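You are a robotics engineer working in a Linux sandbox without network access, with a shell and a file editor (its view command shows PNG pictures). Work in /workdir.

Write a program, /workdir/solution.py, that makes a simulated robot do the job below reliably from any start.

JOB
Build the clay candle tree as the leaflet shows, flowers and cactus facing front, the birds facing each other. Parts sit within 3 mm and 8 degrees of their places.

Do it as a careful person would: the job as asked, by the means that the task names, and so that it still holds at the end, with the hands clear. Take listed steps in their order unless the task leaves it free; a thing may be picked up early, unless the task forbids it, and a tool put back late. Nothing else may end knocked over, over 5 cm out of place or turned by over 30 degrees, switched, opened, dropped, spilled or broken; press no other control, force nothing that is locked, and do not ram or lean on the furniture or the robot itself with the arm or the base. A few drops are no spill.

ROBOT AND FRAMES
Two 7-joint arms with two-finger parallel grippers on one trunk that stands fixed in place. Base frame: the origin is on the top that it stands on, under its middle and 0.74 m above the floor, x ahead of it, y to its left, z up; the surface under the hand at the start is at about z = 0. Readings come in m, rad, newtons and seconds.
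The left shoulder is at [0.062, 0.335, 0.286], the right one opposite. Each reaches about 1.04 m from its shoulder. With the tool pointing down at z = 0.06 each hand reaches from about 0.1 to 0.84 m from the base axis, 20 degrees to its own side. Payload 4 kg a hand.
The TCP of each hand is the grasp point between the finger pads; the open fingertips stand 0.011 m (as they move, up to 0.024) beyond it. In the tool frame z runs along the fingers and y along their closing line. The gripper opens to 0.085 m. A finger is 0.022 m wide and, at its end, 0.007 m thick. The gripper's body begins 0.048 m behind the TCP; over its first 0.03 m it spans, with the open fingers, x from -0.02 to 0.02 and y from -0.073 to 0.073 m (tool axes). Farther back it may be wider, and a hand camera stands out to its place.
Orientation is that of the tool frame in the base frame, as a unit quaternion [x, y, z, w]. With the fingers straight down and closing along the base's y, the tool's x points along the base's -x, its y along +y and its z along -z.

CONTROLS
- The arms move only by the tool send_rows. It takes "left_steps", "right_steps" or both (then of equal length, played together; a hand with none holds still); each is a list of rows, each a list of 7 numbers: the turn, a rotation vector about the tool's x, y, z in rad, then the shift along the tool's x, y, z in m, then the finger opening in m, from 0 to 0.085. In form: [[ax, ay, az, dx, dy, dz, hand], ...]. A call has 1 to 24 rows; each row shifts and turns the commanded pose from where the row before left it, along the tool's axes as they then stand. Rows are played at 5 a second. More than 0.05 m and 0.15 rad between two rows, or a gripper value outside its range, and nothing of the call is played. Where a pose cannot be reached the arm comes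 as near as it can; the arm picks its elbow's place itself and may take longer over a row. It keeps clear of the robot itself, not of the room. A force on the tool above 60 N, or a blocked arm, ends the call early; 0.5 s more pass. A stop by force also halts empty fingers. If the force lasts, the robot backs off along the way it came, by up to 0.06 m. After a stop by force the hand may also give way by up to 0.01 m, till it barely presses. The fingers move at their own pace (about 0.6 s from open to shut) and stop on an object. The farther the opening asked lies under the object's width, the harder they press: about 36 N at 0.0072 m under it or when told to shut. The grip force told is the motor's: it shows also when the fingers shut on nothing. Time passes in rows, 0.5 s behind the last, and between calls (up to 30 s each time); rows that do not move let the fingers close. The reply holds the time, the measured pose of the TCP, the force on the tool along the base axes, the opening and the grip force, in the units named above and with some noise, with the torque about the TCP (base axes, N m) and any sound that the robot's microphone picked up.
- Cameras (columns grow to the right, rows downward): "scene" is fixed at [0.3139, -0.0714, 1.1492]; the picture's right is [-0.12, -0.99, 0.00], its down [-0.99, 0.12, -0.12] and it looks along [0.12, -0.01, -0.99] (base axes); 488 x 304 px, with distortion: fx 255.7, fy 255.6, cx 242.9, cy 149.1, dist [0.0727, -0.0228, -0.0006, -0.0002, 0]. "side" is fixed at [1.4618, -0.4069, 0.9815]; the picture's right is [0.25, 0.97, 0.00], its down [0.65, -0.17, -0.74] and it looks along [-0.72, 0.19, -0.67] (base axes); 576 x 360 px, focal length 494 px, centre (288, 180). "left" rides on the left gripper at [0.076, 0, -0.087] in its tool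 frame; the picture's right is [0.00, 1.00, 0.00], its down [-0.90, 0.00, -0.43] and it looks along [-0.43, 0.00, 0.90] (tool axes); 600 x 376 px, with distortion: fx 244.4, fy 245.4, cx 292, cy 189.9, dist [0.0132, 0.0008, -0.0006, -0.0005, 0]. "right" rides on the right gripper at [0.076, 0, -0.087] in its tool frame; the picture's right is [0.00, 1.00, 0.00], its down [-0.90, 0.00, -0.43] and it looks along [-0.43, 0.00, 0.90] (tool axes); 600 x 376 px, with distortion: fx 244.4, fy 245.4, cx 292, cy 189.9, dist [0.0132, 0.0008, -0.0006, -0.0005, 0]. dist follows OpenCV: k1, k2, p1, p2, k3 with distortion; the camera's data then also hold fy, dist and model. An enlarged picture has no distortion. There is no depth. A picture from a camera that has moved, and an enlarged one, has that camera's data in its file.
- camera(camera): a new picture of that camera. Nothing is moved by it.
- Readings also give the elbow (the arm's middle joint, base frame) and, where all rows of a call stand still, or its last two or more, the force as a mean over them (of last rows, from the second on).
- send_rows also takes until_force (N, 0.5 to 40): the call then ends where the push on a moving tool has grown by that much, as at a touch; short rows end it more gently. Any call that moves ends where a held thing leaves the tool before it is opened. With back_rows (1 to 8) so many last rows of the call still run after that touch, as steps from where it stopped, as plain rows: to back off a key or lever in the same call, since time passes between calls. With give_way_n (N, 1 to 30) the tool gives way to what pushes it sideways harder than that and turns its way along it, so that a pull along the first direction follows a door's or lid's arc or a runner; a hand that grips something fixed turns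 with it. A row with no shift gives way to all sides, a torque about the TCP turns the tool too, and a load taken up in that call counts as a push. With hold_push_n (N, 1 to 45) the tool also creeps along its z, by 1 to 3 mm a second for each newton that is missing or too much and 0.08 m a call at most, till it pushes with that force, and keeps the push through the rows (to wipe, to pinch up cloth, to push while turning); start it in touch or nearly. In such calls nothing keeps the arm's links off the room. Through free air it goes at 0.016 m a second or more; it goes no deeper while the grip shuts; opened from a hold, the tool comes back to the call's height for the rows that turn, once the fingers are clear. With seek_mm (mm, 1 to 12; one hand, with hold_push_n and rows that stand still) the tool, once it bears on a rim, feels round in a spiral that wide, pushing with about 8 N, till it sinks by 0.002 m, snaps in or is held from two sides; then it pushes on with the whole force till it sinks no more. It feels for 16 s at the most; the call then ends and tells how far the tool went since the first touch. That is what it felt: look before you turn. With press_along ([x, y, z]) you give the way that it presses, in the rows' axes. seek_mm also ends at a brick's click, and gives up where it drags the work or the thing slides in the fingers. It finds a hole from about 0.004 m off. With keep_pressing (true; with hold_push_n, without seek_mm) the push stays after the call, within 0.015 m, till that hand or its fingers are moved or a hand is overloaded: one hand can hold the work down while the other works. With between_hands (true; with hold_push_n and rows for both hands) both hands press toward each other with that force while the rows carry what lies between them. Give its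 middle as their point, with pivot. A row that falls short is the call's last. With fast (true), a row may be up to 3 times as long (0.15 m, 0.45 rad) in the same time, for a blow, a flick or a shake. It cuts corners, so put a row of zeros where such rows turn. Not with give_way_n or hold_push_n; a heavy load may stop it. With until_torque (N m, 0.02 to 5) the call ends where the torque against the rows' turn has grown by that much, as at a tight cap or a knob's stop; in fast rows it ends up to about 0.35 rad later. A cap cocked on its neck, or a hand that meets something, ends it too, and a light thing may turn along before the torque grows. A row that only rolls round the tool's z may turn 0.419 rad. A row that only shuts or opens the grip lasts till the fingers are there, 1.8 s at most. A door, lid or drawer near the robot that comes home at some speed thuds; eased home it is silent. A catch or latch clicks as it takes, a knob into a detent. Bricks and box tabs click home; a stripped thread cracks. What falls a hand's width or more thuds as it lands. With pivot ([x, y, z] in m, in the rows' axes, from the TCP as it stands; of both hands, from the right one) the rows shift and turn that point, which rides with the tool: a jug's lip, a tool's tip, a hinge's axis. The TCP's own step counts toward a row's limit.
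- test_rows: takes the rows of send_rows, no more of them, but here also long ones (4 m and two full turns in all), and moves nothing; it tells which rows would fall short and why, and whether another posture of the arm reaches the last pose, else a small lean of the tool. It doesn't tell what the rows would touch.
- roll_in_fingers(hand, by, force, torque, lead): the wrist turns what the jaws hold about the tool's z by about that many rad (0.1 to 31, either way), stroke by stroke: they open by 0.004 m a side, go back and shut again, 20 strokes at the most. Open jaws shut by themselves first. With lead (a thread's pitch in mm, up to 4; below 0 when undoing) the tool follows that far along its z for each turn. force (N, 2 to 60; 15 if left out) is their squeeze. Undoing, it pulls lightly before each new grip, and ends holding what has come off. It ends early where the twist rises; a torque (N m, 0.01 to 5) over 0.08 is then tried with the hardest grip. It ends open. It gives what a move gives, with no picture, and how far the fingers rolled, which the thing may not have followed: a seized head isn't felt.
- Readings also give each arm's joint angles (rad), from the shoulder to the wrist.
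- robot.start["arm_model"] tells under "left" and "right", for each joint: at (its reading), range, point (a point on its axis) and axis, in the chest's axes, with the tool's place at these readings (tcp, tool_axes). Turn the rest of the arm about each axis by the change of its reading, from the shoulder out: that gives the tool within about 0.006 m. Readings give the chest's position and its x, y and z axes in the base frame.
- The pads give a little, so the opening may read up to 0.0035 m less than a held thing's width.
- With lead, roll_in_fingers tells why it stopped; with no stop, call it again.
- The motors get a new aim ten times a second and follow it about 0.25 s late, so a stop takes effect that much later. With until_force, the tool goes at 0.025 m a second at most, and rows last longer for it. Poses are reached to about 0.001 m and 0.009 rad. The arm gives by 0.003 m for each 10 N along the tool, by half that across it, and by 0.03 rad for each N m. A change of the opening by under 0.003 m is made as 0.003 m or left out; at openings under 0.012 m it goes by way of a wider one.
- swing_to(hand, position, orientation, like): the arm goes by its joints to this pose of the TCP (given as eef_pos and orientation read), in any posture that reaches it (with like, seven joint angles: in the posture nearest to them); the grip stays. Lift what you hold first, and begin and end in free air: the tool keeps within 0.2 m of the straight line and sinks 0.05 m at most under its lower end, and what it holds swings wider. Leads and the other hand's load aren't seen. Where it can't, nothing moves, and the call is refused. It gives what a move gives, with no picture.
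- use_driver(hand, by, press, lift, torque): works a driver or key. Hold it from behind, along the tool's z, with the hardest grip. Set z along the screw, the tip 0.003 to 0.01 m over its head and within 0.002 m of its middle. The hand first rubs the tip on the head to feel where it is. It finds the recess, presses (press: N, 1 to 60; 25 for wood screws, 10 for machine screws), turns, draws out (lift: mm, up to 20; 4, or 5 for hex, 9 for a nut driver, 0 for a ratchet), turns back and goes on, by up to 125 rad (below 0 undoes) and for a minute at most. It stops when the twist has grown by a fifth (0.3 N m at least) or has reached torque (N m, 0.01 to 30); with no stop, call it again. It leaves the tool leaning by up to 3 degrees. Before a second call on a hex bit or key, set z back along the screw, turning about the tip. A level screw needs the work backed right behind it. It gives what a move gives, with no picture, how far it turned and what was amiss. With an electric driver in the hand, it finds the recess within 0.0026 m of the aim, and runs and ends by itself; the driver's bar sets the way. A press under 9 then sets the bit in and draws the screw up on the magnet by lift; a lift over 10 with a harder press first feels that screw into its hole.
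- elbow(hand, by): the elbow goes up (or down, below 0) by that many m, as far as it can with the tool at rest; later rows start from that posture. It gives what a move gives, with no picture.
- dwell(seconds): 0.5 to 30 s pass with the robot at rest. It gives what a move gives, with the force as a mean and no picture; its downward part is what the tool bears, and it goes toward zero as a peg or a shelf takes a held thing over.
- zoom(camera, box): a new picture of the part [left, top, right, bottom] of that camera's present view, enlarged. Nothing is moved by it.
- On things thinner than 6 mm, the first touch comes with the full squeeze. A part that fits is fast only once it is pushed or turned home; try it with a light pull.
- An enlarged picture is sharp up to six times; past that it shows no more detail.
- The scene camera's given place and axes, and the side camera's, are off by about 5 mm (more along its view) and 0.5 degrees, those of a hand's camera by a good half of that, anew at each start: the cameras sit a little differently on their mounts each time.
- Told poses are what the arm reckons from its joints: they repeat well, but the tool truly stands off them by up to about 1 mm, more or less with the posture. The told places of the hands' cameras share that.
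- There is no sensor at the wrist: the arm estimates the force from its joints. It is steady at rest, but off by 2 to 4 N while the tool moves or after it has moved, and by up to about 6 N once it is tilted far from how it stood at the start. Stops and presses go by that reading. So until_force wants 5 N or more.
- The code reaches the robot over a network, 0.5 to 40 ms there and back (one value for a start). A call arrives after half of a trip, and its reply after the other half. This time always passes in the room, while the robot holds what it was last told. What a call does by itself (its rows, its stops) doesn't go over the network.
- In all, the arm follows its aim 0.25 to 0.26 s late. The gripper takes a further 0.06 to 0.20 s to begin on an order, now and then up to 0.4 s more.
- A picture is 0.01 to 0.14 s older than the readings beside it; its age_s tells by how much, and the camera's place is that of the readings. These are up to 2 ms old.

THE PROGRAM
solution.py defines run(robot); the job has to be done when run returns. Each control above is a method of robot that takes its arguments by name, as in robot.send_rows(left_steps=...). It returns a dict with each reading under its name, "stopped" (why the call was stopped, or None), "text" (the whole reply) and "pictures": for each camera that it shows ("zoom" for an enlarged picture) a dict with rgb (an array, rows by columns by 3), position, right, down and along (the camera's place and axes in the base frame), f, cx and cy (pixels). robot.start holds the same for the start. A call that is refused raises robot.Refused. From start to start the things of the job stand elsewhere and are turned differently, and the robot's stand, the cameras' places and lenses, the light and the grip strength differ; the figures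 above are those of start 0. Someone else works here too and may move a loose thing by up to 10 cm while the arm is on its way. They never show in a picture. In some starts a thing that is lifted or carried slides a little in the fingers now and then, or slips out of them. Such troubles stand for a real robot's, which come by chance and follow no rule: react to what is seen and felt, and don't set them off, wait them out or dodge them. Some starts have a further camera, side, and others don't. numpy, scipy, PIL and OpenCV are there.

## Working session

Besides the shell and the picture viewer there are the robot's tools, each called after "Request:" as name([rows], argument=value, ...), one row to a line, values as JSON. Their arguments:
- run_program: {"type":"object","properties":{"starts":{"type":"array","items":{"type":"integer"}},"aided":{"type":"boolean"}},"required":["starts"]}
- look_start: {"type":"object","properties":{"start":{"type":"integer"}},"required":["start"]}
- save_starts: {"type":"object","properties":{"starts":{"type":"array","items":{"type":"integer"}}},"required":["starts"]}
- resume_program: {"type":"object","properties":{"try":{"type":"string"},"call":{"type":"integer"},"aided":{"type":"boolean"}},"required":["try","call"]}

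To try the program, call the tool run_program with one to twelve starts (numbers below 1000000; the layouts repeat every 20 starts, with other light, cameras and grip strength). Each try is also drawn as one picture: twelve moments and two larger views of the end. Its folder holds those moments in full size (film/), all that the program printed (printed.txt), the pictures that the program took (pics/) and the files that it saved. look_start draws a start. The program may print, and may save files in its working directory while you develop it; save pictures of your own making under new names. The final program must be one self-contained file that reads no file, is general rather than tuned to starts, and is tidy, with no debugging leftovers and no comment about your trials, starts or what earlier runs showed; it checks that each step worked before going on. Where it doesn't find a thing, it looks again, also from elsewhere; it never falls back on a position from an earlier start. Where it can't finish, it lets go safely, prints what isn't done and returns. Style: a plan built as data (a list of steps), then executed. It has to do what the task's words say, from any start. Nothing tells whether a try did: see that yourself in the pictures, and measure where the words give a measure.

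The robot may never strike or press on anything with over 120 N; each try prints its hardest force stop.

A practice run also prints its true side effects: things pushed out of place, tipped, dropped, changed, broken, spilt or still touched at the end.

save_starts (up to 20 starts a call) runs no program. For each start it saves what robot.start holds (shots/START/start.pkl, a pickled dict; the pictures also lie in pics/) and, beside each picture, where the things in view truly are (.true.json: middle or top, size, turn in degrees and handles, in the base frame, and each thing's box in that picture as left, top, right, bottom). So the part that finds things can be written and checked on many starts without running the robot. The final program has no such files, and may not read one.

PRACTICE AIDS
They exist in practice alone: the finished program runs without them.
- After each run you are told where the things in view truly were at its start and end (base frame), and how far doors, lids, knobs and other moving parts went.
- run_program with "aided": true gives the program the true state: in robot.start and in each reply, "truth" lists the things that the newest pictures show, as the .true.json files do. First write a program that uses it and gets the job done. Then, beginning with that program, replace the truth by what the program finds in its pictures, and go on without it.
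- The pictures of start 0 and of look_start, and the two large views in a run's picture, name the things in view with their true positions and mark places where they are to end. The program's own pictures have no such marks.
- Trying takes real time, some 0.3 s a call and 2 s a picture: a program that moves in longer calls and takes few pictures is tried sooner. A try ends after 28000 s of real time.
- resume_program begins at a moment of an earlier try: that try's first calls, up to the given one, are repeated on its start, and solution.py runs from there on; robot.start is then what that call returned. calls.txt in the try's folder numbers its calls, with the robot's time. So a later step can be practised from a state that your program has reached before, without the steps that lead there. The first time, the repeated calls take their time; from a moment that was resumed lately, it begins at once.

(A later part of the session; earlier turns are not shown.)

View /tmp/a.png

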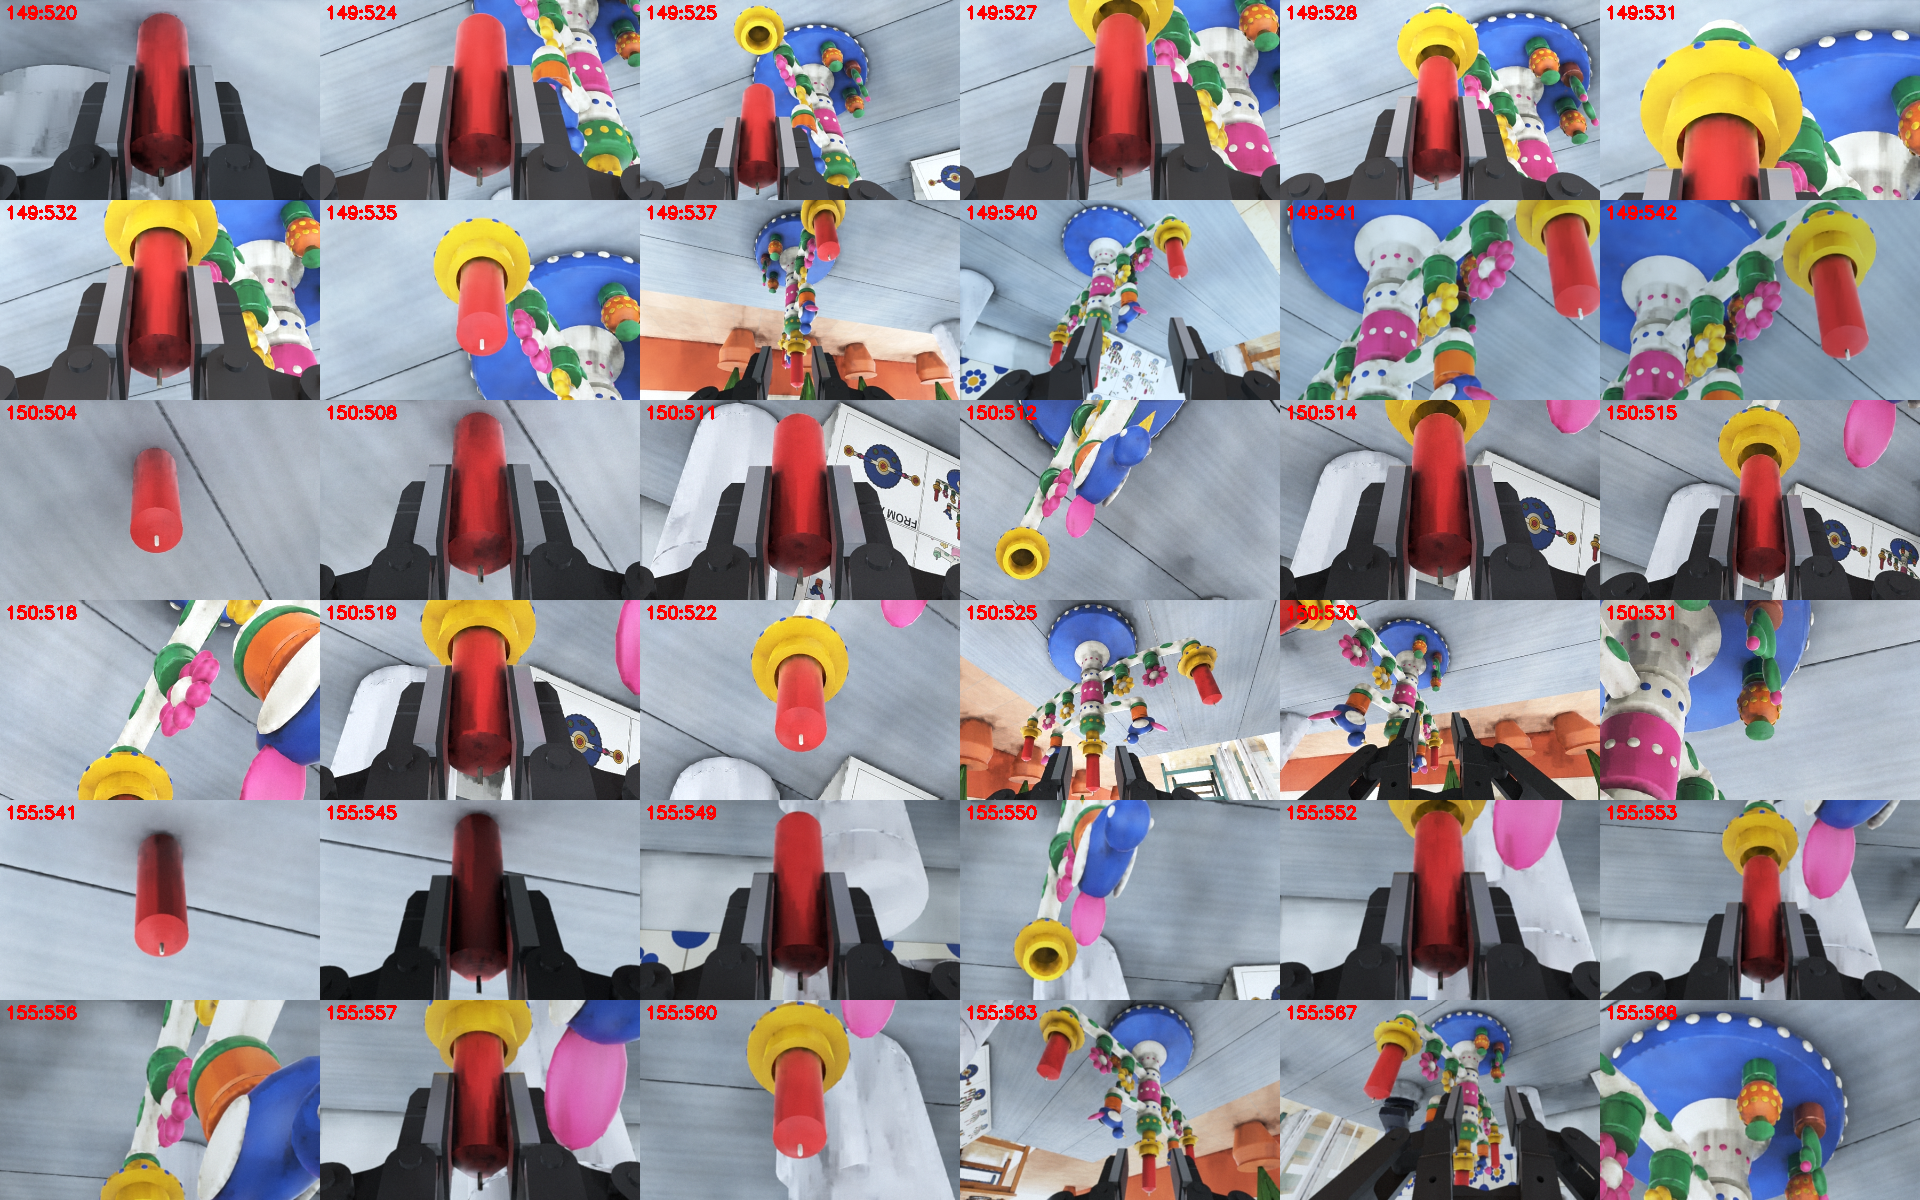

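```bash
cd /workdir && ./py dev/lint.py; wc -l solution.py; grep -nE "open\(|pickle|truth|imwrite|np\.load|np\.save|os\.|import " solution.py; echo ---; grep -nE "print\(" solution.py; echo ---; grep -niE "start [0-9]|trial|earlier run|debug|TODO|hack" solution.py; echo ---; cat runs/039_start152/printed.txt; echo ---; sed -n 148,166p runs/039_start152/calls.txt | cut -c1-260
```

```text
undefined []
unused ['run']
unread attrs []
unknown attrs ['astype']
long 0 lines 2437
2437 solution.py
7:import copy
8:import functools
9:import itertools
10:from collections import Counter, namedtuple
12:import cv2
13:import numpy as np
14:from scipy.spatial import cKDTree
15:from scipy.spatial.transform import Rotation
---
2386:            print(f"setback: {setback}")
2437:    print("not done: " + ", ".join(undone) if undone else "the candle tree is built")
---
---
setback: the part slipped out
setback: no long bough is to be seen
setback: no long bough is to be seen
setback: no long bough is to be seen
setback: no long bough is to be seen
setback: no long bough is to be seen
setback: no long bough is to be seen
setback: no long bough is to be seen
setback: no long bough is to be seen
setback: no long bough is to be seen
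setback: no long bough is to be seen
setback: no long bough is to be seen
setback: no long bough is to be seen
not done: long bough, left yellow flower, right yellow flower, left pink flower, right pink flower, tall bead, short bough, short bead, left bird, right bird, top cup, left cup, right cup, top candle, left candle, right candle
---
148 247.1 s swing_to
149 248.1 s send_rows
150 248.1 s camera
151 248.4 s zoom
152 249.7 s send_rows
153 253.3 s send_rows
154 254.4 s send_rows
155 254.4 s zoom
156 255.9 s send_rows
157 260.4 s swing_to
158 265.7 s swing_to
159 265.7 s camera
160 270.2 s swing_to
161 270.2 s camera
162 275.8 s swing_to
163 275.8 s camera
164 282.2 s swing_to
165 282.3 s camera
166 286.9 s swing_to
```

```bash
cd /workdir && cat src/70_paths.py
```

```text
# ---------------------------------------------------------------- finding ways

MAST_POINTS, LEAFLET_POINTS = surface_points(MAST, 6 * MM), surface_points(LEAFLET, 6 * MM)
TRAVEL_ROOM, LINK_ROOM, FINGER_ROOM = 0.022, 0.012, 2.5 * MM
ELBOWS = (0, 0.6, -0.6, 1.1, -1.1)
SCATTER = np.array([0.4, 0.3, 0.4, 0.3, 0.3, 0.3, 0.6])
MOST_TILT, TIP_ROOM, MOST_DETOURS = 76 * DEG, 0.8 * MM, 1500

# Balls that enclose an arm's links: between which two joints, how far along, and the radius.
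LINK_BALLS = np.array([(1, 3, share, 0.058) for share in np.linspace(0.42, 0.88, 5)]
                      + [(3, 5, 0, 0.072), (5, 6, 0, 0.06), (5, 6, 0.3, 0.05), (5, 6, 0.55, 0.043)]
                      + [(3, 5, share, 0.055) for share in np.linspace(0.17, 0.85, 5)])
HAND_BALLS = np.array([(0, 0, -0.01), (0, 0, -0.08), (0.05, 0, -0.13)])


def link_balls(pivots):
    start, end = (pivots[:, LINK_BALLS[:, column].astype(int)] for column in (0, 1))
    return start + (end - start) * LINK_BALLS[:, 2:3]


class Obstacles:
    """A cloud of points, the table and the wall, to measure the room that is left to an arm."""

    def __init__(self, world, points):
        columns = [surface_points(arm.column(GUARD), 6 * MM) for arm in world.arms]
        leaflet = apply(world.leaflet, LEAFLET_POINTS)
        fixed = [MAST_POINTS, leaflet, *columns, *world.bumps]
        self.tree = cKDTree(np.concatenate(fixed + points), balanced_tree=False)
        self.level, self.backward = world.unexplored, world.table[:3, 1]
        self.wall = world.table[:3, 3] @ self.backward + TABLE_SIZE[1] / 2 - 0.02

    @classmethod
    def of(cls, world, arm, other=True):
        """All that this arm and its load can run into, with the other arm as it is or folded away."""
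        others = [surface_points(second.links() + second.hand() if other else second.upper_arm(), 10 * MM)
                  for second in world.arms if second is not arm]
        return cls(world, others + [part.points() for part in world.parts if part is not arm.load])

    def room(self, points, limit):
        near = self.tree.query(points, distance_upper_bound=limit)[0]
        return np.minimum(np.minimum(near, limit), self.wall - points @ self.backward)

    def link_room(self, pivots):
        return (self.room(link_balls(pivots), 0.12) - LINK_BALLS[:, 3]).min(1)

    def cloud_room(self, clouds):
        """The least room around each copy of a cloud. A few points tell which others need asking."""
        cloud = clouds[0]
        codes = np.rint(cloud / 0.03) @ (1, 1e2, 1e4)
        _, firsts, cells = np.unique(codes, return_index=True, return_inverse=True)
        coarse = self.room(clouds[:, firsts], 0.08)
        rooms = np.tile(np.minimum(coarse.min(1, keepdims=True), 0.03), len(cloud))
        unsure = coarse[:, cells] - np.linalg.norm(cloud - cloud[firsts[cells]], axis=1) < rooms
        rooms[unsure] = self.room(clouds[unsure], 0.03)
        return rooms.min(1)

    def rooms(self, arm, postures, cloud):
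        """The room around the links, and around, beneath and behind a cloud that moves with the tool."""
        tools, pivots, _ = arm.chain(postures)
        points = cloud @ tools[:, :3, :3].transpose(0, 2, 1) + tools[:, None, :3, 3]
        upper_arm = np.linalg.norm(points[:, ::5, None] - link_balls(pivots)[:, None, :5], axis=3)
        return np.stack([self.link_room(pivots), self.cloud_room(points),
                         points[..., 2].min(1) - self.level, upper_arm.min((1, 2)) - 0.065], 1)

    def allow(self, arm, postures):
        return (self.rooms(arm, postures, arm.cloud()) > TRAVEL_ROOM).all(1)


def detours(arm, ends):
    """Postures by way of which an arm might get from one end to the other: the likely ones, then any."""
    between = np.linspace(*ends, 5)
    tools = arm.chain(between)[0]
    vias = [arm.solve(pose(UP * rise) @ tools, between) for rise in (0.04, 0.09, 0.16, 0.25, 0.35)]
    vias += [np.where((1, 0, 0, 0, 0, 0, 1), between, folded) for folded in FOLDED]
    vias = np.concatenate(vias + [arm.trail[-6:]])
    vias = vias[np.isfinite(vias[:, 0])]
    yield from vias[np.argsort(effort(vias[:, None], ends).sum(1))]
    chance = np.random.default_rng(len(arm.shunned))
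    for _ in range(MOST_DETOURS):
        middle = chance.choice(vias if chance.random() < 0.6 else ends)
        via = middle + chance.normal(size=7) * SCATTER * chance.uniform(0.3, 1.6)
        tool = arm.chain(via[None])[0][0]
        modest = via[1] > -0.35 and tool[2, 3] < 0.55 and tool[2, 2] < 0
        if modest and arm.slack(via) > 0.1 and bend_of(via) > 0.3:
            yield via


def route(arm, goal, obstacles):
    """Postures to swing through from where the arm stands to `goal`; none if there is no way.

    Paths are grown from both ends till two of them meet.
    """
    cloud, ends = arm.cloud(), np.array([arm.joints, goal])
    end_rooms = np.minimum(obstacles.rooms(arm, ends, cloud), TRAVEL_ROOM)
    end_places = arm.chain(ends)[0][:, :3, 3]

    def free(postures):
        """Near the two ends, which may be tight, less room is asked for."""
        away = np.linalg.norm(arm.chain(postures)[0][:, None, :3, 3] - end_places, axis=2)
        asked = (end_rooms - 0.15 * np.abs(end_rooms) - MM + 0.12 * away[..., None]).min(1)
        return (obstacles.rooms(arm, postures, cloud) > np.minimum(asked, TRAVEL_ROOM)).all(1)

    def share_free(one, other):
        postures = np.linspace(one, other, 6 + int(np.abs(other - one) @ (60, 60, 35, 45, 25, 30, 12)))
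        for first in range(0, len(postures), 12):
            passed = free(postures[first:first + 12])
            if not passed.all():
                return 0.8 * max(first + passed.argmin() - 1, 0) / len(postures)
        return 1

    def grow(paths, target):
        path = paths[effort(np.array([path[-1] for path in paths]), target).argmin()]
        share = share_free(path[-1], target)
        if share * effort(path[-1], target) > 0.05 or share == 1:
            path = [*path, path[-1] + share * (target - path[-1])]
            paths.append(path)
        return path, share == 1

    def tautened(path):
        """Leaves out the corners of a path, or pulls them in, as far as it stays free."""
        for share in (1, 1, 0.5, 0.5, 1):
            for n in range(len(path) - 2, 0, -1):
                corner = path[n] + share * ((path[n - 1] + path[n + 1]) / 2 - path[n])
                if share_free(corner, path[n - 1]) == 1 and share_free(corner, path[n + 1]) == 1:
                    path[n:n + 1] = [corner] * (share < 1)
        return path

    if share_free(*ends) == 1:
        return [goal]
    trees = [[[end]] for end in ends]
    for number, target in enumerate(detours(arm, ends)):
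        if free(target[None])[0]:
            one = grow(trees[number % 2], target)[0]
            other, met = grow(trees[1 - number % 2], one[-1])
            if met:
                path = tautened(one + other[-2::-1])
                return path[-2::-1] if number % 2 else path[1:]
    return []


def pointing_down(direction, tilt):
    """The tool's turn when it closes along `direction` and leans to its camera's side by `tilt`."""
    return yawed(direction - np.pi / 2) @ pose(turn=(0, np.pi, 0)) @ pose(turn=(0, -tilt, 0))


# The tool's pose in a part's frame. Holds with one key are the same to the part's symmetry.
Hold = namedtuple("Hold", "key tool width cost")

# The hand comes from `top`, where the arm has `posture`, down to `porch` and from there to `tool`.
Way = namedtuple("Way", "arm hold tool porch top posture cost")


@functools.cache
def holds_of(kind, grip=0):
    """The holds on a part that stands upright."""
    holds, (low, width, directions) = [], kind.grips[grip]
    for direction, tilt in itertools.product(directions, range(-50, 61, 10)):
        turn = pointing_down(direction * DEG, tilt * DEG)
        past_axis = (14 - 11 * abs(np.sin(tilt * DEG))) / np.cos(tilt * DEG)
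        place = UP * (low + 14) + turn[:3, 2] * (past_axis - fingertip(width))
        key = (tilt, direction % (360 // kind.symmetry) if kind.symmetry else 0)
        cost = (tilt / 22) ** 2 + 0.3 * (tilt < 0) + 0.8 * (kind.symmetry == 2 and direction % 90 > 0)
        holds.append(Hold(key, shifted(turn, place * MM), width, cost))
    return holds


def rests_in(kind, tool, width):
    """The poses in which a hand can leave a part on the table from this hold, by rising risk.

    It may be left leaning a little or just above the table or, failing that, lying.
    """
    hinge, hand, rests = unit(np.cross(UP, tool[:3, 2])), hand_points(width, 3.5), []
    for lean in [*np.linspace(0, 1.5 * kind.steady, 7), *{lean_of(fall) for fall in kind.falls}]:
        rest = pose(turn=hinge * lean)
        rest = raised(rest, -apply(rest, kind.points)[:, 2].min())
        drop = max(TIP_ROOM - (apply(rest @ tool, hand)[:, 2] + 0.03 * np.minimum(hand[:, 2], 0)).min(), 0)
        slant = np.arccos(np.clip(-(rest @ tool)[2, 2], -1, 1))
        risk = (drop / (3 * MM)) ** 2 + ((lean / kind.steady) ** 2 if lean < UPRIGHT else 10 * lean)
        flat = lean < UPRIGHT or apply(rest, kind.points)[:, 2].mean() < 0.03
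        if flat and drop < 6 * MM and slant < MOST_TILT:
            rests.append((risk + (slant / MOST_TILT) ** 8, raised(rest, drop)))
    return sorted(rests, key=lambda rest: rest[0])


def rest_like(kind, frame, tool, width):
    """The pose in which a hand leaves a part on the table as it leaned in `frame`, or flatter."""
    hand = apply(tool, np.r_[hand_points(width, 3.5), hand_points(width + OPENING_PLAY, 3.5)])
    turns = grid(*[range(-40, 41, 5)] * 2, [0])
    leans = Rotation.from_rotvec(turns * DEG).as_matrix() @ frame[:3, :3]
    heights = kind.points @ leans[:, 2].T
    lowest = np.minimum(heights.min(0), (hand @ leans[:, 2].T).min(0) - TIP_ROOM)
    best = (heights.mean(0) - lowest + 0.3 * MM * np.linalg.norm(turns, axis=1)).argmin()
    return pose(-UP * lowest[best], leans[best])


def side_holds(kind, frame):
    """The holds on a part that has fallen over, in lists by how upright it can be left from them."""
    axis, surface, choices = frame[:3, 2], cKDTree(apply(frame, kind.points)), {}
    for waist in kind.waists:
        place = apply(frame, np.multiply(waist.place, MM))
        for angle, tilt in grid(ALL_ROUND[::2] if axis[2] < -0.95 else ACROSS, range(-45, 56, 5)) * DEG:
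            turn = pointing_down(np.arctan2(axis[1], axis[0]) + angle, tilt)
            aside = turn[:3, 0] * np.sign(turn[:3, 0] @ axis) * waist.shift
            tool = shifted(turn, place + (aside - turn[:3, 2] * fingertip(waist.width)) * MM)
            if surface.query(place + turn[:3, 1] * waist.width / 2 * MM)[0] > 5 * MM:
                continue
            bite = (apply(tool, pad_corners(waist.width))[:, 2].min() - TIP_ROOM) / np.cos(tilt)
            tool = inverse(frame) @ tool @ pose(UP * min(bite, 6 * MM))
            for risk, rest in rests_in(kind, tool, waist.width)[:1] if bite > 1.5 * MM else []:
                cost = 2 * risk + (tilt / 0.7) ** 2 + (max(6 - bite / MM, 0) / 2.5) ** 2
                rank = round(lean_of(rest), 2) if lean_of(rest) > UPRIGHT else risk > 2
                choices.setdefault(rank, []).append(Hold(None, tool, waist.width, cost))
    return [choices[rank] for rank in sorted(choices)]


def bare_holds(kind, frame):
    """Holds from all sides on a part that has fallen over, which only serve to move it as it lies."""
    points, holds = apply(frame, kind.points), []
    for direction, tilt in grid(ALL_ROUND, (-65, -58, -50, -40, -25, 0, 25, 40, 48)) * DEG:
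        tool = shifted(pointing_down(np.arctan2(*frame[1::-1, 2]) + direction, tilt), points.mean(0))
        x, y, z = apply(inverse(tool), points).T / MM
        x, y = (values[(np.abs(x) < 11) & (z < 4)] for values in (x, y))
        width = 2 * round(np.ptp(y) / 2)
        square = all(np.abs(x[np.abs(y - side) < 1.2]).min() < 3 for side in (y.min(), y.max()))
        if square and 12 < width < 70:
            tool = tool @ pose(np.array([0, (y.min() + y.max()) / 2, -fingertip(width)]) * MM)
            bite = min((apply(tool, pad_corners(width))[:, 2].min() - TIP_ROOM) / np.cos(tilt), 8 * MM)
            if bite > 3 * MM:
                holds.append(Hold(None, inverse(frame) @ tool @ pose(UP * bite), width, (tilt / 0.7) ** 2))
    return holds


def holds_now(arm, turns, widths):
    """The hold that an arm has on its load, in these turns (degrees) of it and let go to these widths."""
    tool = inverse(arm.in_hand)
    return [Hold(None, yawed(turn * DEG) @ tool, width, 0) for turn in turns for width in widths]


class Site:
    """A part in some pose, and the ways in which a hand can get to it there and away again.

    The hand comes straight down, or down beside the part by `sidestep` and then in sideways.
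    """

    def __init__(self, world, part, frame, holds, arms, depth=0.0, sidestep=0.0, elbows=ELBOWS):
        self.frame, self.holds, self.depth, self.sidestep = frame, holds, depth, sidestep
        self.rooms, self.ways = {}, []
        if not holds:
            return
        self.own = apply(frame, part.kind.points)
        self.tools = frame @ np.array([hold.tool for hold in holds])
        backward = unit((0.01 * self.tools[:, :3, 0] - self.tools[:, :3, 2]) * (1, 1, 0))
        self.porches = np.array([*map(shifted, self.tools, sidestep * (backward + UP / 4))])
        self.tops = raised(self.porches, max(depth + 0.025, np.ptp(self.own[:, 2]) + 0.02))
        self.pad_level = min(apply(tool, pad_corners(hold.width))[:, 2].min()
                             for tool, hold in zip(self.tools, holds))
        others = np.concatenate([other.points() for other in world.parts if other is not part])
        points = np.r_[self.own, others]
        beneath = (points[:, 2] < self.pad_level - 0.3 * MM) & self.close_by(points)
        self.obstacles = Obstacles(world, [points[~beneath]])
        self.beside = Obstacles(world, [others]) if sidestep else None
        for arm in arms:
            waiting = np.flatnonzero(-self.tools[:, 2, 2] > np.cos(MOST_TILT + 0.1))
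            for elbow in elbows:
                waiting = self.try_reaching(arm, waiting, elbow)

    def close_by(self, points):
        return np.linalg.norm(points[:, :2] - self.own[:, :2].mean(0), axis=1) < 0.06

    def try_reaching(self, arm, waiting, elbow):
        """Notes the ways that work with this elbow and returns the holds that are still without."""
        if not len(waiting):
            return waiting
        low = arm.reach(self.tools[waiting], elbow)
        numbers, low = waiting[np.isfinite(low[:, 0])], low[np.isfinite(low[:, 0])]
        if not len(numbers):
            return waiting
        high = arm.solve(self.tops[numbers], low)
        good = effort(low, high) < 1.2
        for postures in (low, np.where(good[:, None], high, low)):
            good &= self.obstacles.link_room(arm.chain(postures)[1]) > LINK_ROOM
        if good.any():
            self.ways += [Way(arm, self.holds[n], self.tools[n], self.porches[n], self.tops[n], posture,
                              self.holds[n].cost / 2 + strain)
                          for n, posture, strain in zip(numbers[good], high[good], arm.strain(high[good]))]
        return np.setdiff1d(waiting, numbers[good])

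    def room(self, way):
        """The least room that the opened hand has on its way, and the part if it goes sideways."""
        if id(way.hold) not in self.rooms:
            hand = apply(way.tool, hand_points(way.hold.width + OPENING_PLAY, 3.5))
            floor = np.maximum((self.pad_level - 2 * MM) * self.close_by(hand), 0.5 * MM)
            room = 0.008 if (hand[:, 2] > floor).all() else 0
            for one, other in ((way.tool, way.porch), (way.porch, way.top)):
                count = 1 + int(np.ceil(gap_between(one, other)[0] / 0.008))
                for shift in np.linspace(one[:3, 3], other[:3, 3], count) - way.tool[:3, 3]:
                    if room > FINGER_ROOM:
                        room = self.obstacles.room(hand + shift, room).min()
                    if room > FINGER_ROOM and self.beside and shift.any():
                        room = self.beside.room(self.own + shift, room).min()
            self.rooms[id(way.hold)] = room
        return self.rooms[id(way.hold)]

    def tightness(self, way):
        """How poorly a way suits for lack of room, of a clear view on the part, or of a way up."""
        room = self.room(way)
        if room <= FINGER_ROOM:
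            return np.inf
        eye = apply(way.tool, way.arm.mount[:3, 3])
        sight = np.linspace(eye, self.frame[:3, 3], 16)[:10] + UP * self.depth
        hidden = self.obstacles.room(sight, 0.007).min() < 0.007
        hand = apply(way.top, hand_points(way.hold.width, 8))
        roofed = self.obstacles.room(hand + UP * [[[0.04]], [[0.08]], [[0.14]]], 0.008).min() < 0.008
        return (max(0.0065 - room, 0) / 0.002) ** 2 + 3 * hidden + 2 * roofed


def best_ways(*sites):
    """One way for each site in turn, all with the same arm and hold; or None."""
    options = [(0.0, ())]
    for site in sites:
        alike = {}
        for way in site.ways:
            alike.setdefault((way.arm, way.hold.key), []).append(way)
        options = [(cost + way.cost + 0.4 * effort(ways[-1].posture if ways else way.arm.joints, way.posture),
                    ways + (way,))
                   for cost, ways in options
                   for way in (alike.get((ways[0].arm, ways[0].hold.key), []) if ways else site.ways)]
    least, best = np.inf, None
    for cost, ways in sorted(options, key=lambda option: option[0]):
        for site, way in zip(sites[::-1], ways[::-1]):
            cost += site.tightness(way) if cost < least else 0
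        if cost < least:
            least, best = cost, ways
    return best


def stands_for(world, arm, rest):
    """Poses in which the load could rest like this on a free part of the table, the handiest first."""
    part, tool = arm.load, inverse(arm.in_hand)
    clouds = [other.points() for other in world.loose() + world.grown(PLAN).parts]
    standing = Obstacles(world, clouds).tree.data
    taken = cKDTree(standing[standing[:, 2] < 0.25, :2])
    spots = np.array([world.table @ pose((x, y, 0), UP * turn) for x, y, turn in
                      grid(np.arange(-12, 13) * 0.05, np.arange(-6, 7) * 0.05, np.arange(18) * 20 * DEG)])
    hand = apply(rest @ tool, hand_points(arm.width, 8)[::10])
    points, hands = (cloud @ spots[:, :3, :3].transpose(0, 2, 1) + spots[:, None, :3, 3]
                     for cloud in (apply(rest, part.kind.points[::25]), hand[hand[:, 2] < 2 * LOOSE_HEIGHT]))
    rooms, hand_rooms = (np.minimum(taken.query(cloud[..., :2], distance_upper_bound=0.08)[0].min(1), 0.08)
                         for cloud in (points, hands))
    away = np.linalg.norm(spots[:, :3, 3] - world.built["foot"].pose[:3, 3], axis=1)
    free = (rooms > 0.03) & world.over_table(points, 0.04).all(1)
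    frames, costs = spots[free] @ rest, (5 * away - 25 * rooms + 3 * (hand_rooms < 0.012))[free]
    postures = arm.reach(frames @ tool)
    costs = costs + 0.4 * effort(postures, arm.joints) + arm.strain(np.nan_to_num(postures))
    costs += np.random.default_rng(0).random(len(costs))
    return frames[np.argsort(costs)[:np.isfinite(costs).sum()]]
```

```bash
cd /workdir && for s in 148 149 150 151 153 154 155 156 157 158 159; do echo "== $s: $(cat runs/039_start$s/printed.txt | tr '\n' '|')"; done; ls runs/039_start157; grep -ciE "thud|left the|sound" runs/039_start1*/calls.txt; cat dev/pics.py
```

```text
== 148: setback: the fingers did not get hold of the cup|setback: the cup is not where it was|the candle tree is built|
== 149: the candle tree is built|
== 150: setback: the long bough is not where it was|the candle tree is built|
== 151: the candle tree is built|
== 153: the candle tree is built|
== 154: setback: there is no free way|the candle tree is built|
== 155: setback: the candle is not where it was|the candle tree is built|
== 156: the candle tree is built|
== 157: setback: the short bead is not where it was|setback: the short bead is not where it was|the candle tree is built|
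== 158: the candle tree is built|
== 159: the candle tree is built|
calls.txt
film
film.png
pics
printed.txt
solution.py
runs/039_start148/calls.txt:0
runs/039_start149/calls.txt:0
runs/039_start150/calls.txt:0
runs/039_start151/calls.txt:0
runs/039_start152/calls.txt:0
runs/039_start153/calls.txt:0
runs/039_start154/calls.txt:0
runs/039_start155/calls.txt:0
runs/039_start156/calls.txt:0
runs/039_start157/calls.txt:0
runs/039_start158/calls.txt:0
runs/039_start159/calls.txt:0
"""pics.py run.start columns n n n: montage of pictures by call number"""
import sys,glob,os,cv2,numpy as np
a,b=sys.argv[1].split('.');r=glob.glob(f'/workdir/runs/{int(a):03d}_start{b}')[0];cols=int(sys.argv[2]);ims=[]
calls=[int(l.split()[0]) for l in open(r+'/calls.txt') if l.split()[-1] in('camera','zoom')]
fs=[f for f in sorted(glob.glob(r+'/pics/*.png'),key=lambda f:int(os.path.basename(f).split('_')[0])) if not os.path.basename(f).startswith('000_')]
F=dict(zip(calls,fs));W=min(1800//cols,600)
for n in sys.argv[3:]:
    im=cv2.resize(cv2.imread(F[int(n)]),(W,W*376//600));cv2.putText(im,n,(5,22),0,.7,(0,0,255),2);ims.append(im)
while len(ims)%cols: ims.append(ims[0]*0)
cv2.imwrite('/tmp/a.png',np.vstack([np.hstack(ims[i:i+cols]) for i in range(0,len(ims),cols)]));print(len(calls),len(fs))
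```

```bash
cd /workdir && for s in 148 157; do echo == $s; awk '{c=substr($4,1,2); if($4=="send_rows")c="r"; else if($4=="swing_to")c="S"; else if($4=="camera")c="c"; else if($4=="zoom")c="z"; printf "%s", c; if($1%50==0) printf " <%s\n",$1}' runs/039_start$s/calls.txt; echo; done
```

```text
== 148
SczzzcSSSczzzzzSczzzzSczzSSczzSczzSczzrSSczrrrzrSS <50
zzrzzrrzrrzrSSSSczrrrzrSSzzrzzrrzrrzSSSSSrczrrrzrS <100
SzzrzzrrzrrzSSrczrrrzrSSzzrzzrrrrzrrzrSSSSczSSczrr <150
rzrSzzrzzrrzrrzSSczrrrzrSSSzzrzzrrzrrzrSSSczrrrzrS <200
SzzrzzrrzrrzSSczrrrzrSzzrzzrrzrrzSSrczrrrzrSSzzrzz <250
rrrzrrzSczrrrzrSzzrzzrrrzrrzSSSczrrrzrSSzzrzzrrrzr <300
rzrSSczrrrzrSzzrzzrrzrrzSSSczrrrzrSzzrzzrrzrrzSSrc <350
zrrrrrScSSSczrrrzrSzzrzzrrzrrzSSSSSrczrrrzrSSzzrzz <400
rrzzrrzSSSrczrSczrrrzrSzcrrrrczrSczrrrzrSSzzrzzrrz <450
zrrrzrSSczrrrzrSzzrzzrrzrrzSczrrrzrSzzrzzrrzzrrzSc <500
zrrrzrSzzrzzrrzzrrzSSzSSzzSSSS
== 157
SSSczzzcSczzzSczzzzzSczzzSSczzSczzzzSczzrSSczrrrzr <50
SSzzrzzrrzrrzSSrczrrrzrSSzzrzzrrzrrzSczSczSSczrrrz <100
rSSzzrzzrrzrrzSSrczrrrzrSzzrzzrrrrzrrzrSSczrrrzrSz <150
zrzzrrzrrzSSczrrrzrSSzzrzzrrzrrzSSSczrrrzrSzzrzzrr <200
zrrzSSczrrrzrSzzrzzrrzrrzSczSrczrrrzrSzzrzzrrrzrrz <250
SczrrrzrSzzrzzrrrzrrzSScScSczrrrzrSSzzrzzrrrzrrzrS <300
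czrrrzrSzzrzzrrzrrrzSczrrrzrSzzrzzrrzrrzSSrczrrrzr <350
SSzzrzzrrzrrzSSczrrrzrSzzrzzrrzzrrrzrSSSSSSczrrrzr <400
SSzzrzzrrzzrrzrSSSczrrrzrSSzzrzzrrzrrzSSSSczrrrzrS <450
zzrzzrrzzrrzSSSczrrrzrSzzrzzrrzzrrzSSzSzSzSSSSzSSS <500
rczrrrzrrrzSzSSzzS
```

```bash
cd /workdir && sed -n 348,368p runs/039_start148/calls.txt | tr '\n' ';'; ./py dev/pics.py 39.148 4 350 351 358 362 363 367; cp /tmp/a.png /tmp/b.png; sed -n '412,432p' runs/039_start148/calls.txt | tr '\n' ';'; grep -nE "camera|zoom" runs/039_start157/calls.txt | awk -F: '$1>268 && $1<284 || $1>484' | tr '\n' ';'
```

```text
348 559.3 s swing_to;349 560.2 s send_rows;350 560.3 s camera;351 560.5 s zoom;352 561.5 s send_rows;353 564.3 s send_rows;354 565.5 s send_rows;355 566.6 s send_rows;356 567.7 s send_rows;357 571.9 s swing_to;358 571.9 s camera;359 577.3 s swing_to;360 578.7 s swing_to;361 579.7 s swing_to;362 579.7 s camera;363 580.2 s zoom;364 582.5 s send_rows;365 585.3 s send_rows;366 586.2 s send_rows;367 586.2 s zoom;368 587.5 s send_rows;220 220
412 655.7 s camera;413 655.9 s zoom;414 658.8 s send_rows;415 662.0 s swing_to;416 662.1 s camera;417 662.3 s zoom;418 664.4 s send_rows;419 667.1 s send_rows;420 668.3 s send_rows;421 668.3 s zoom;422 669.6 s send_rows;423 673.8 s swing_to;424 673.8 s zoom;425 674.4 s camera;426 675.3 s send_rows;427 678.7 s send_rows;428 679.8 s send_rows;429 680.9 s send_rows;430 681.0 s camera;431 681.2 s zoom;432 685.1 s send_rows;271:271 417.2 s zoom;274:274 423.6 s camera;276:276 426.8 s camera;278:278 429.7 s camera;279:279 429.9 s zoom;283:283 435.4 s zoom;485:485 728.0 s zoom;488:488 736.1 s zoom;490:490 739.5 s zoom;492:492 744.0 s zoom;497:497 759.6 s zoom;502:502 772.5 s camera;503:503 772.8 s zoom;507:507 778.1 s zoom;511:511 781.7 s zoom;513:513 790.6 s zoom;516:516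 796.8 s zoom;517:517 797.2 s zoom;
```

View /tmp/b.png

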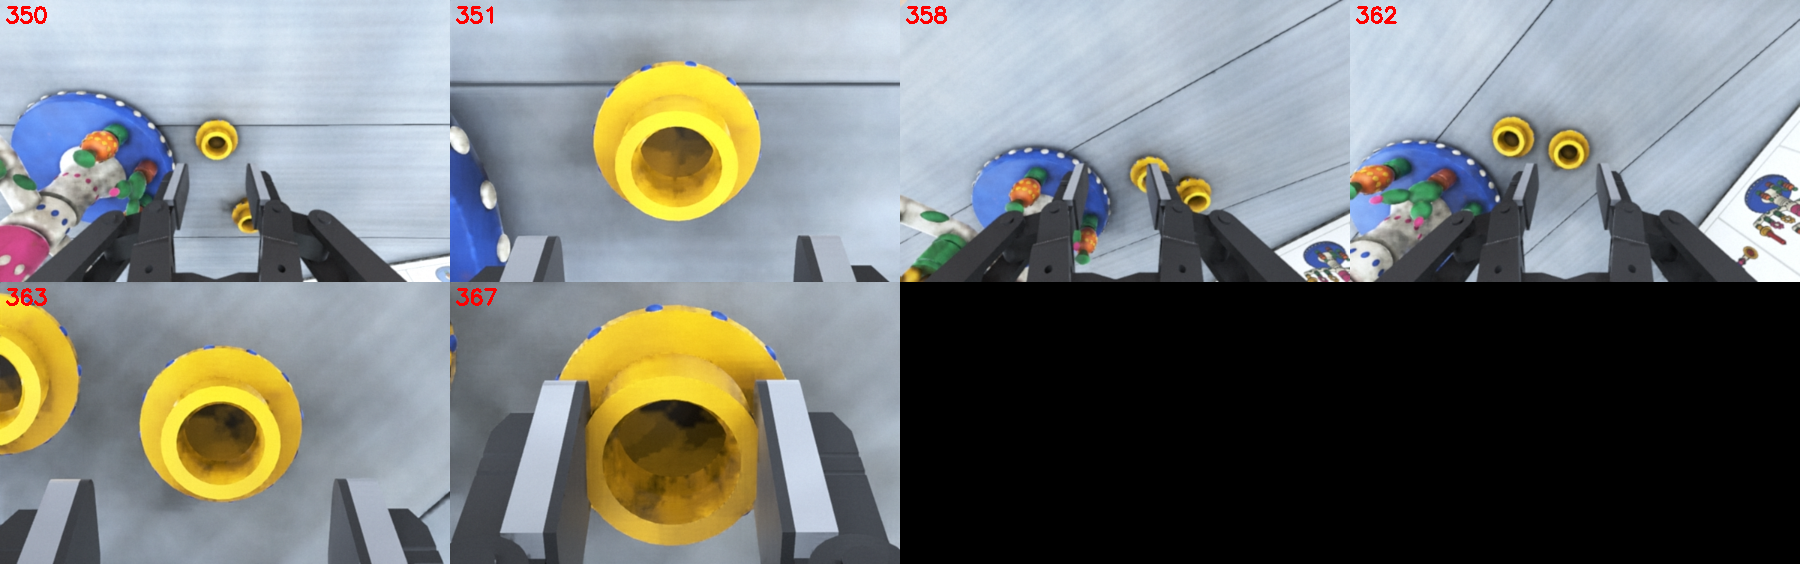

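```bash
cd /workdir && ./py dev/pics.py 39.157 4 271 274 276 278 485 488 490 492 497 502 503 507 511 513 516 517; sed -n '2300,2437p' solution.py
```

```text
224 224
        if not np.less(gap_between(part.pose, frame), (0.7 * MM, 1.5 * DEG)).all():
            self.body.straight(arm, frame @ inverse(part.pose) @ arm.aim, 2 * MM, until_force=8)
            self.world.move(part.base, change @ part.base.pose)
            self.world.move(part, frame)
        self.let_go(arm, arm.width)
        part.state = DOUBTFUL
        self.eyes.judge(part, self.body.enlarged(arm.side, part.points(), 4))
        part.state = RIGHT if part.state == RIGHT else DOUBTFUL

    def place(self, arm, step):
        part, symmetry = arm.load, step.kind.symmetry
        turns = range(0, 360, 360 // symmetry if symmetry else 15)
        part.step = step
        if not self.bring(arm, self.world.seat(step), turns, arm.width, step.depth * MM):
            raise Setback(f"the {part.kind.name} has shifted too far in the fingers")
        try:
            self.seat_load(arm)
        except Setback:
            if arm.load is None:  # it has slipped out right over its seat, and may well be on it
                self.world.parts.append(self.world.missed.pop())
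                self.world.build_in(part, step)
            raise
        arm.load = None
        self.world.build_in(part, step)
        self.leave_straight(arm, part)

    # ------------------------------------------------------------ the work

    def add(self, step):
        """Builds a step's part in; or first stands one up anew, if none can go straight there."""
        self.eyes.search(step.kind)
        seat = self.world.seat(step)
        parts = sorted(self.world.loose(step.kind), key=lambda part: gap_between(part.pose, seat)[0])
        options = []
        for part in parts:
            site = self.site_of(part, part.pose)
            goal = Site(self.world, part, seat, holds_of(step.kind), self.arms, step.depth * MM)
            if part.upright() and best_ways(site, goal):
                return self.place(self.pick(part, goal), step)
            options.append((part, site, goal))
        for part, site, goal in options:
            if best_ways(site) and best_ways(goal):
                return self.put_down(self.pick(part), goal)
        return self.make_room(part, part.pose if best_ways(goal) else seat, part)

    def make_room(self, part, frame, kept=None):
        """Moves away the loose part, other than `kept`, that stands nearest to a pose of this one."""
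        own = cKDTree(apply(frame, part.kind.points))
        others = [other for other in self.world.loose() if other is not kept]
        gaps = {other: own.query(other.points())[0].min() for other in others}
        for other in sorted(gaps, key=gaps.get):
            if gaps[other] < 0.06 and best_ways(self.site_of(other, other.pose)):
                return self.put_down(self.pick(other))
        self.eyes.explore(part.middle(), 0.28, self.arms)
        raise Setback(f"there is no room to move the {part.kind.name}")

    def in_the_way(self):
        """The parts to be moved before the long bough goes on, as they could hardly be taken later."""
        later = {step.kind for step in PLAN if step.base != "foot" or step.place[2] > TRUNK_TOP}
        return [part for part in self.world.loose() if "long bough" not in self.world.built
                and part.kind in later and part.worth > GOOD_WORTH and self.hemmed_in(part, part.pose)]

    def adjust(self, step):
        part = self.world.built[step.name]
        self.leave_straight(self.pinch(part), part)
        self.world.doubt_all()

    def clear_up(self):
        """Deals with all that an earlier setback has left behind."""
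        for arm in self.arms:
            self.body.rise(arm)
        if self.world.tree_astray:
            self.eyes.find_tree()
        for arm in self.arms:
            if arm.load:
                self.put_down(arm)
        self.eyes.look_for_missed()

    def attempt(self, action, *arguments):
        """Carries out an action and tells whether it went without a setback.

        A refused call counts as one, and so does a sum that breaks down on a useless picture.
        """
        try:
            action(*arguments)
        except (Setback, self.body.robot.Refused, ValueError) as setback:
            print(f"setback: {setback}")
            return False
        return True

    def work(self):
        """Takes the first step that is not done, again and again, and at last looks over the whole tree."""
        tries, adjusted, reviewed = Counter(), Counter(), False
        if not any(self.attempt(self.eyes.get_ready) for _ in range(TRIES)):
            return
        while any(self.attempt(self.clear_up) for _ in range(TRIES)):
            built = self.world.built
            step = next((step for step in PLAN if step.name not in built
                         or built[step.name].state == CROOKED and adjusted[step.name] < ADJUSTMENTS), None)
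            if step is None and reviewed or step and tries[step.name] == TRIES:
                return
            part = next((part for part in self.in_the_way() if tries[part] < MOVES_ASIDE), None)
            if step is None:
                self.world.doubt_all()
                reviewed = True
            elif part:
                tries[part] += 1
                self.attempt(self.make_room, part, part.pose)
            elif step.name in built:
                adjusted[step.name] += 1
                self.attempt(self.adjust, step)
            else:
                tries[step.name] += 1
                if self.attempt(self.add, step):
                    self.body.forgive()

    def withdraw(self, arm):
        """Empties a hand, at worst by setting its load down right where it is, and takes it off the tree."""
        self.body.rise(arm)
        for _ in range(3):
            if arm.load:
                self.attempt(self.put_down, arm)
        if arm.load:
            arm.clear_height = arm.aim[2, 3]
            self.body.straight(arm, raised(arm.aim, -arm.load.points()[:, 2].min()), 4 * MM, until_force=6)
            self.let_go(arm, arm.width)
        if self.world.built:
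            self.body.park(arm, 0.12, np.array([part.middle() for part in self.world.built.values()]))


def run(robot):
    builder = Builder(robot)
    builder.work()
    for arm in builder.arms:
        builder.attempt(builder.withdraw, arm)
    built = builder.world.built
    undone = [step.name for step in PLAN if step.name not in built or built[step.name].state != RIGHT]
    print("not done: " + ", ".join(undone) if undone else "the candle tree is built")
```

View /tmp/a.png

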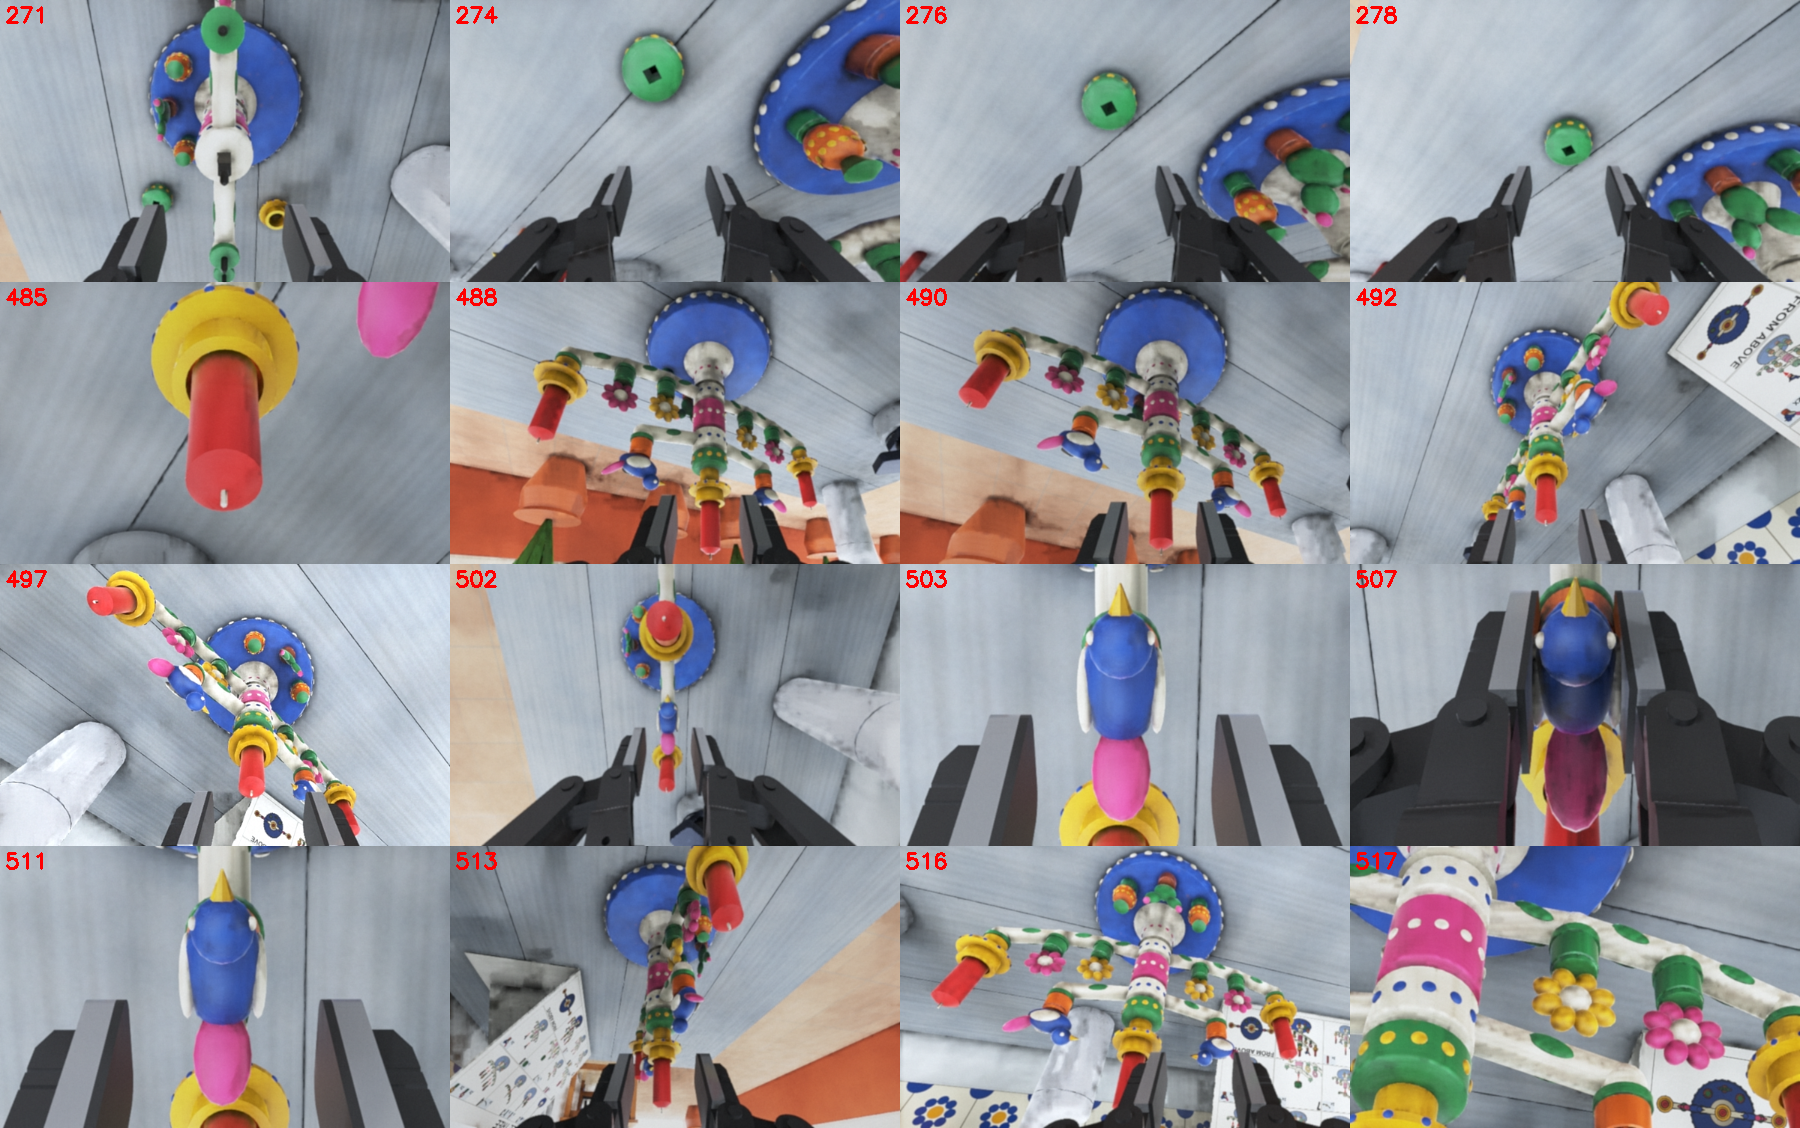

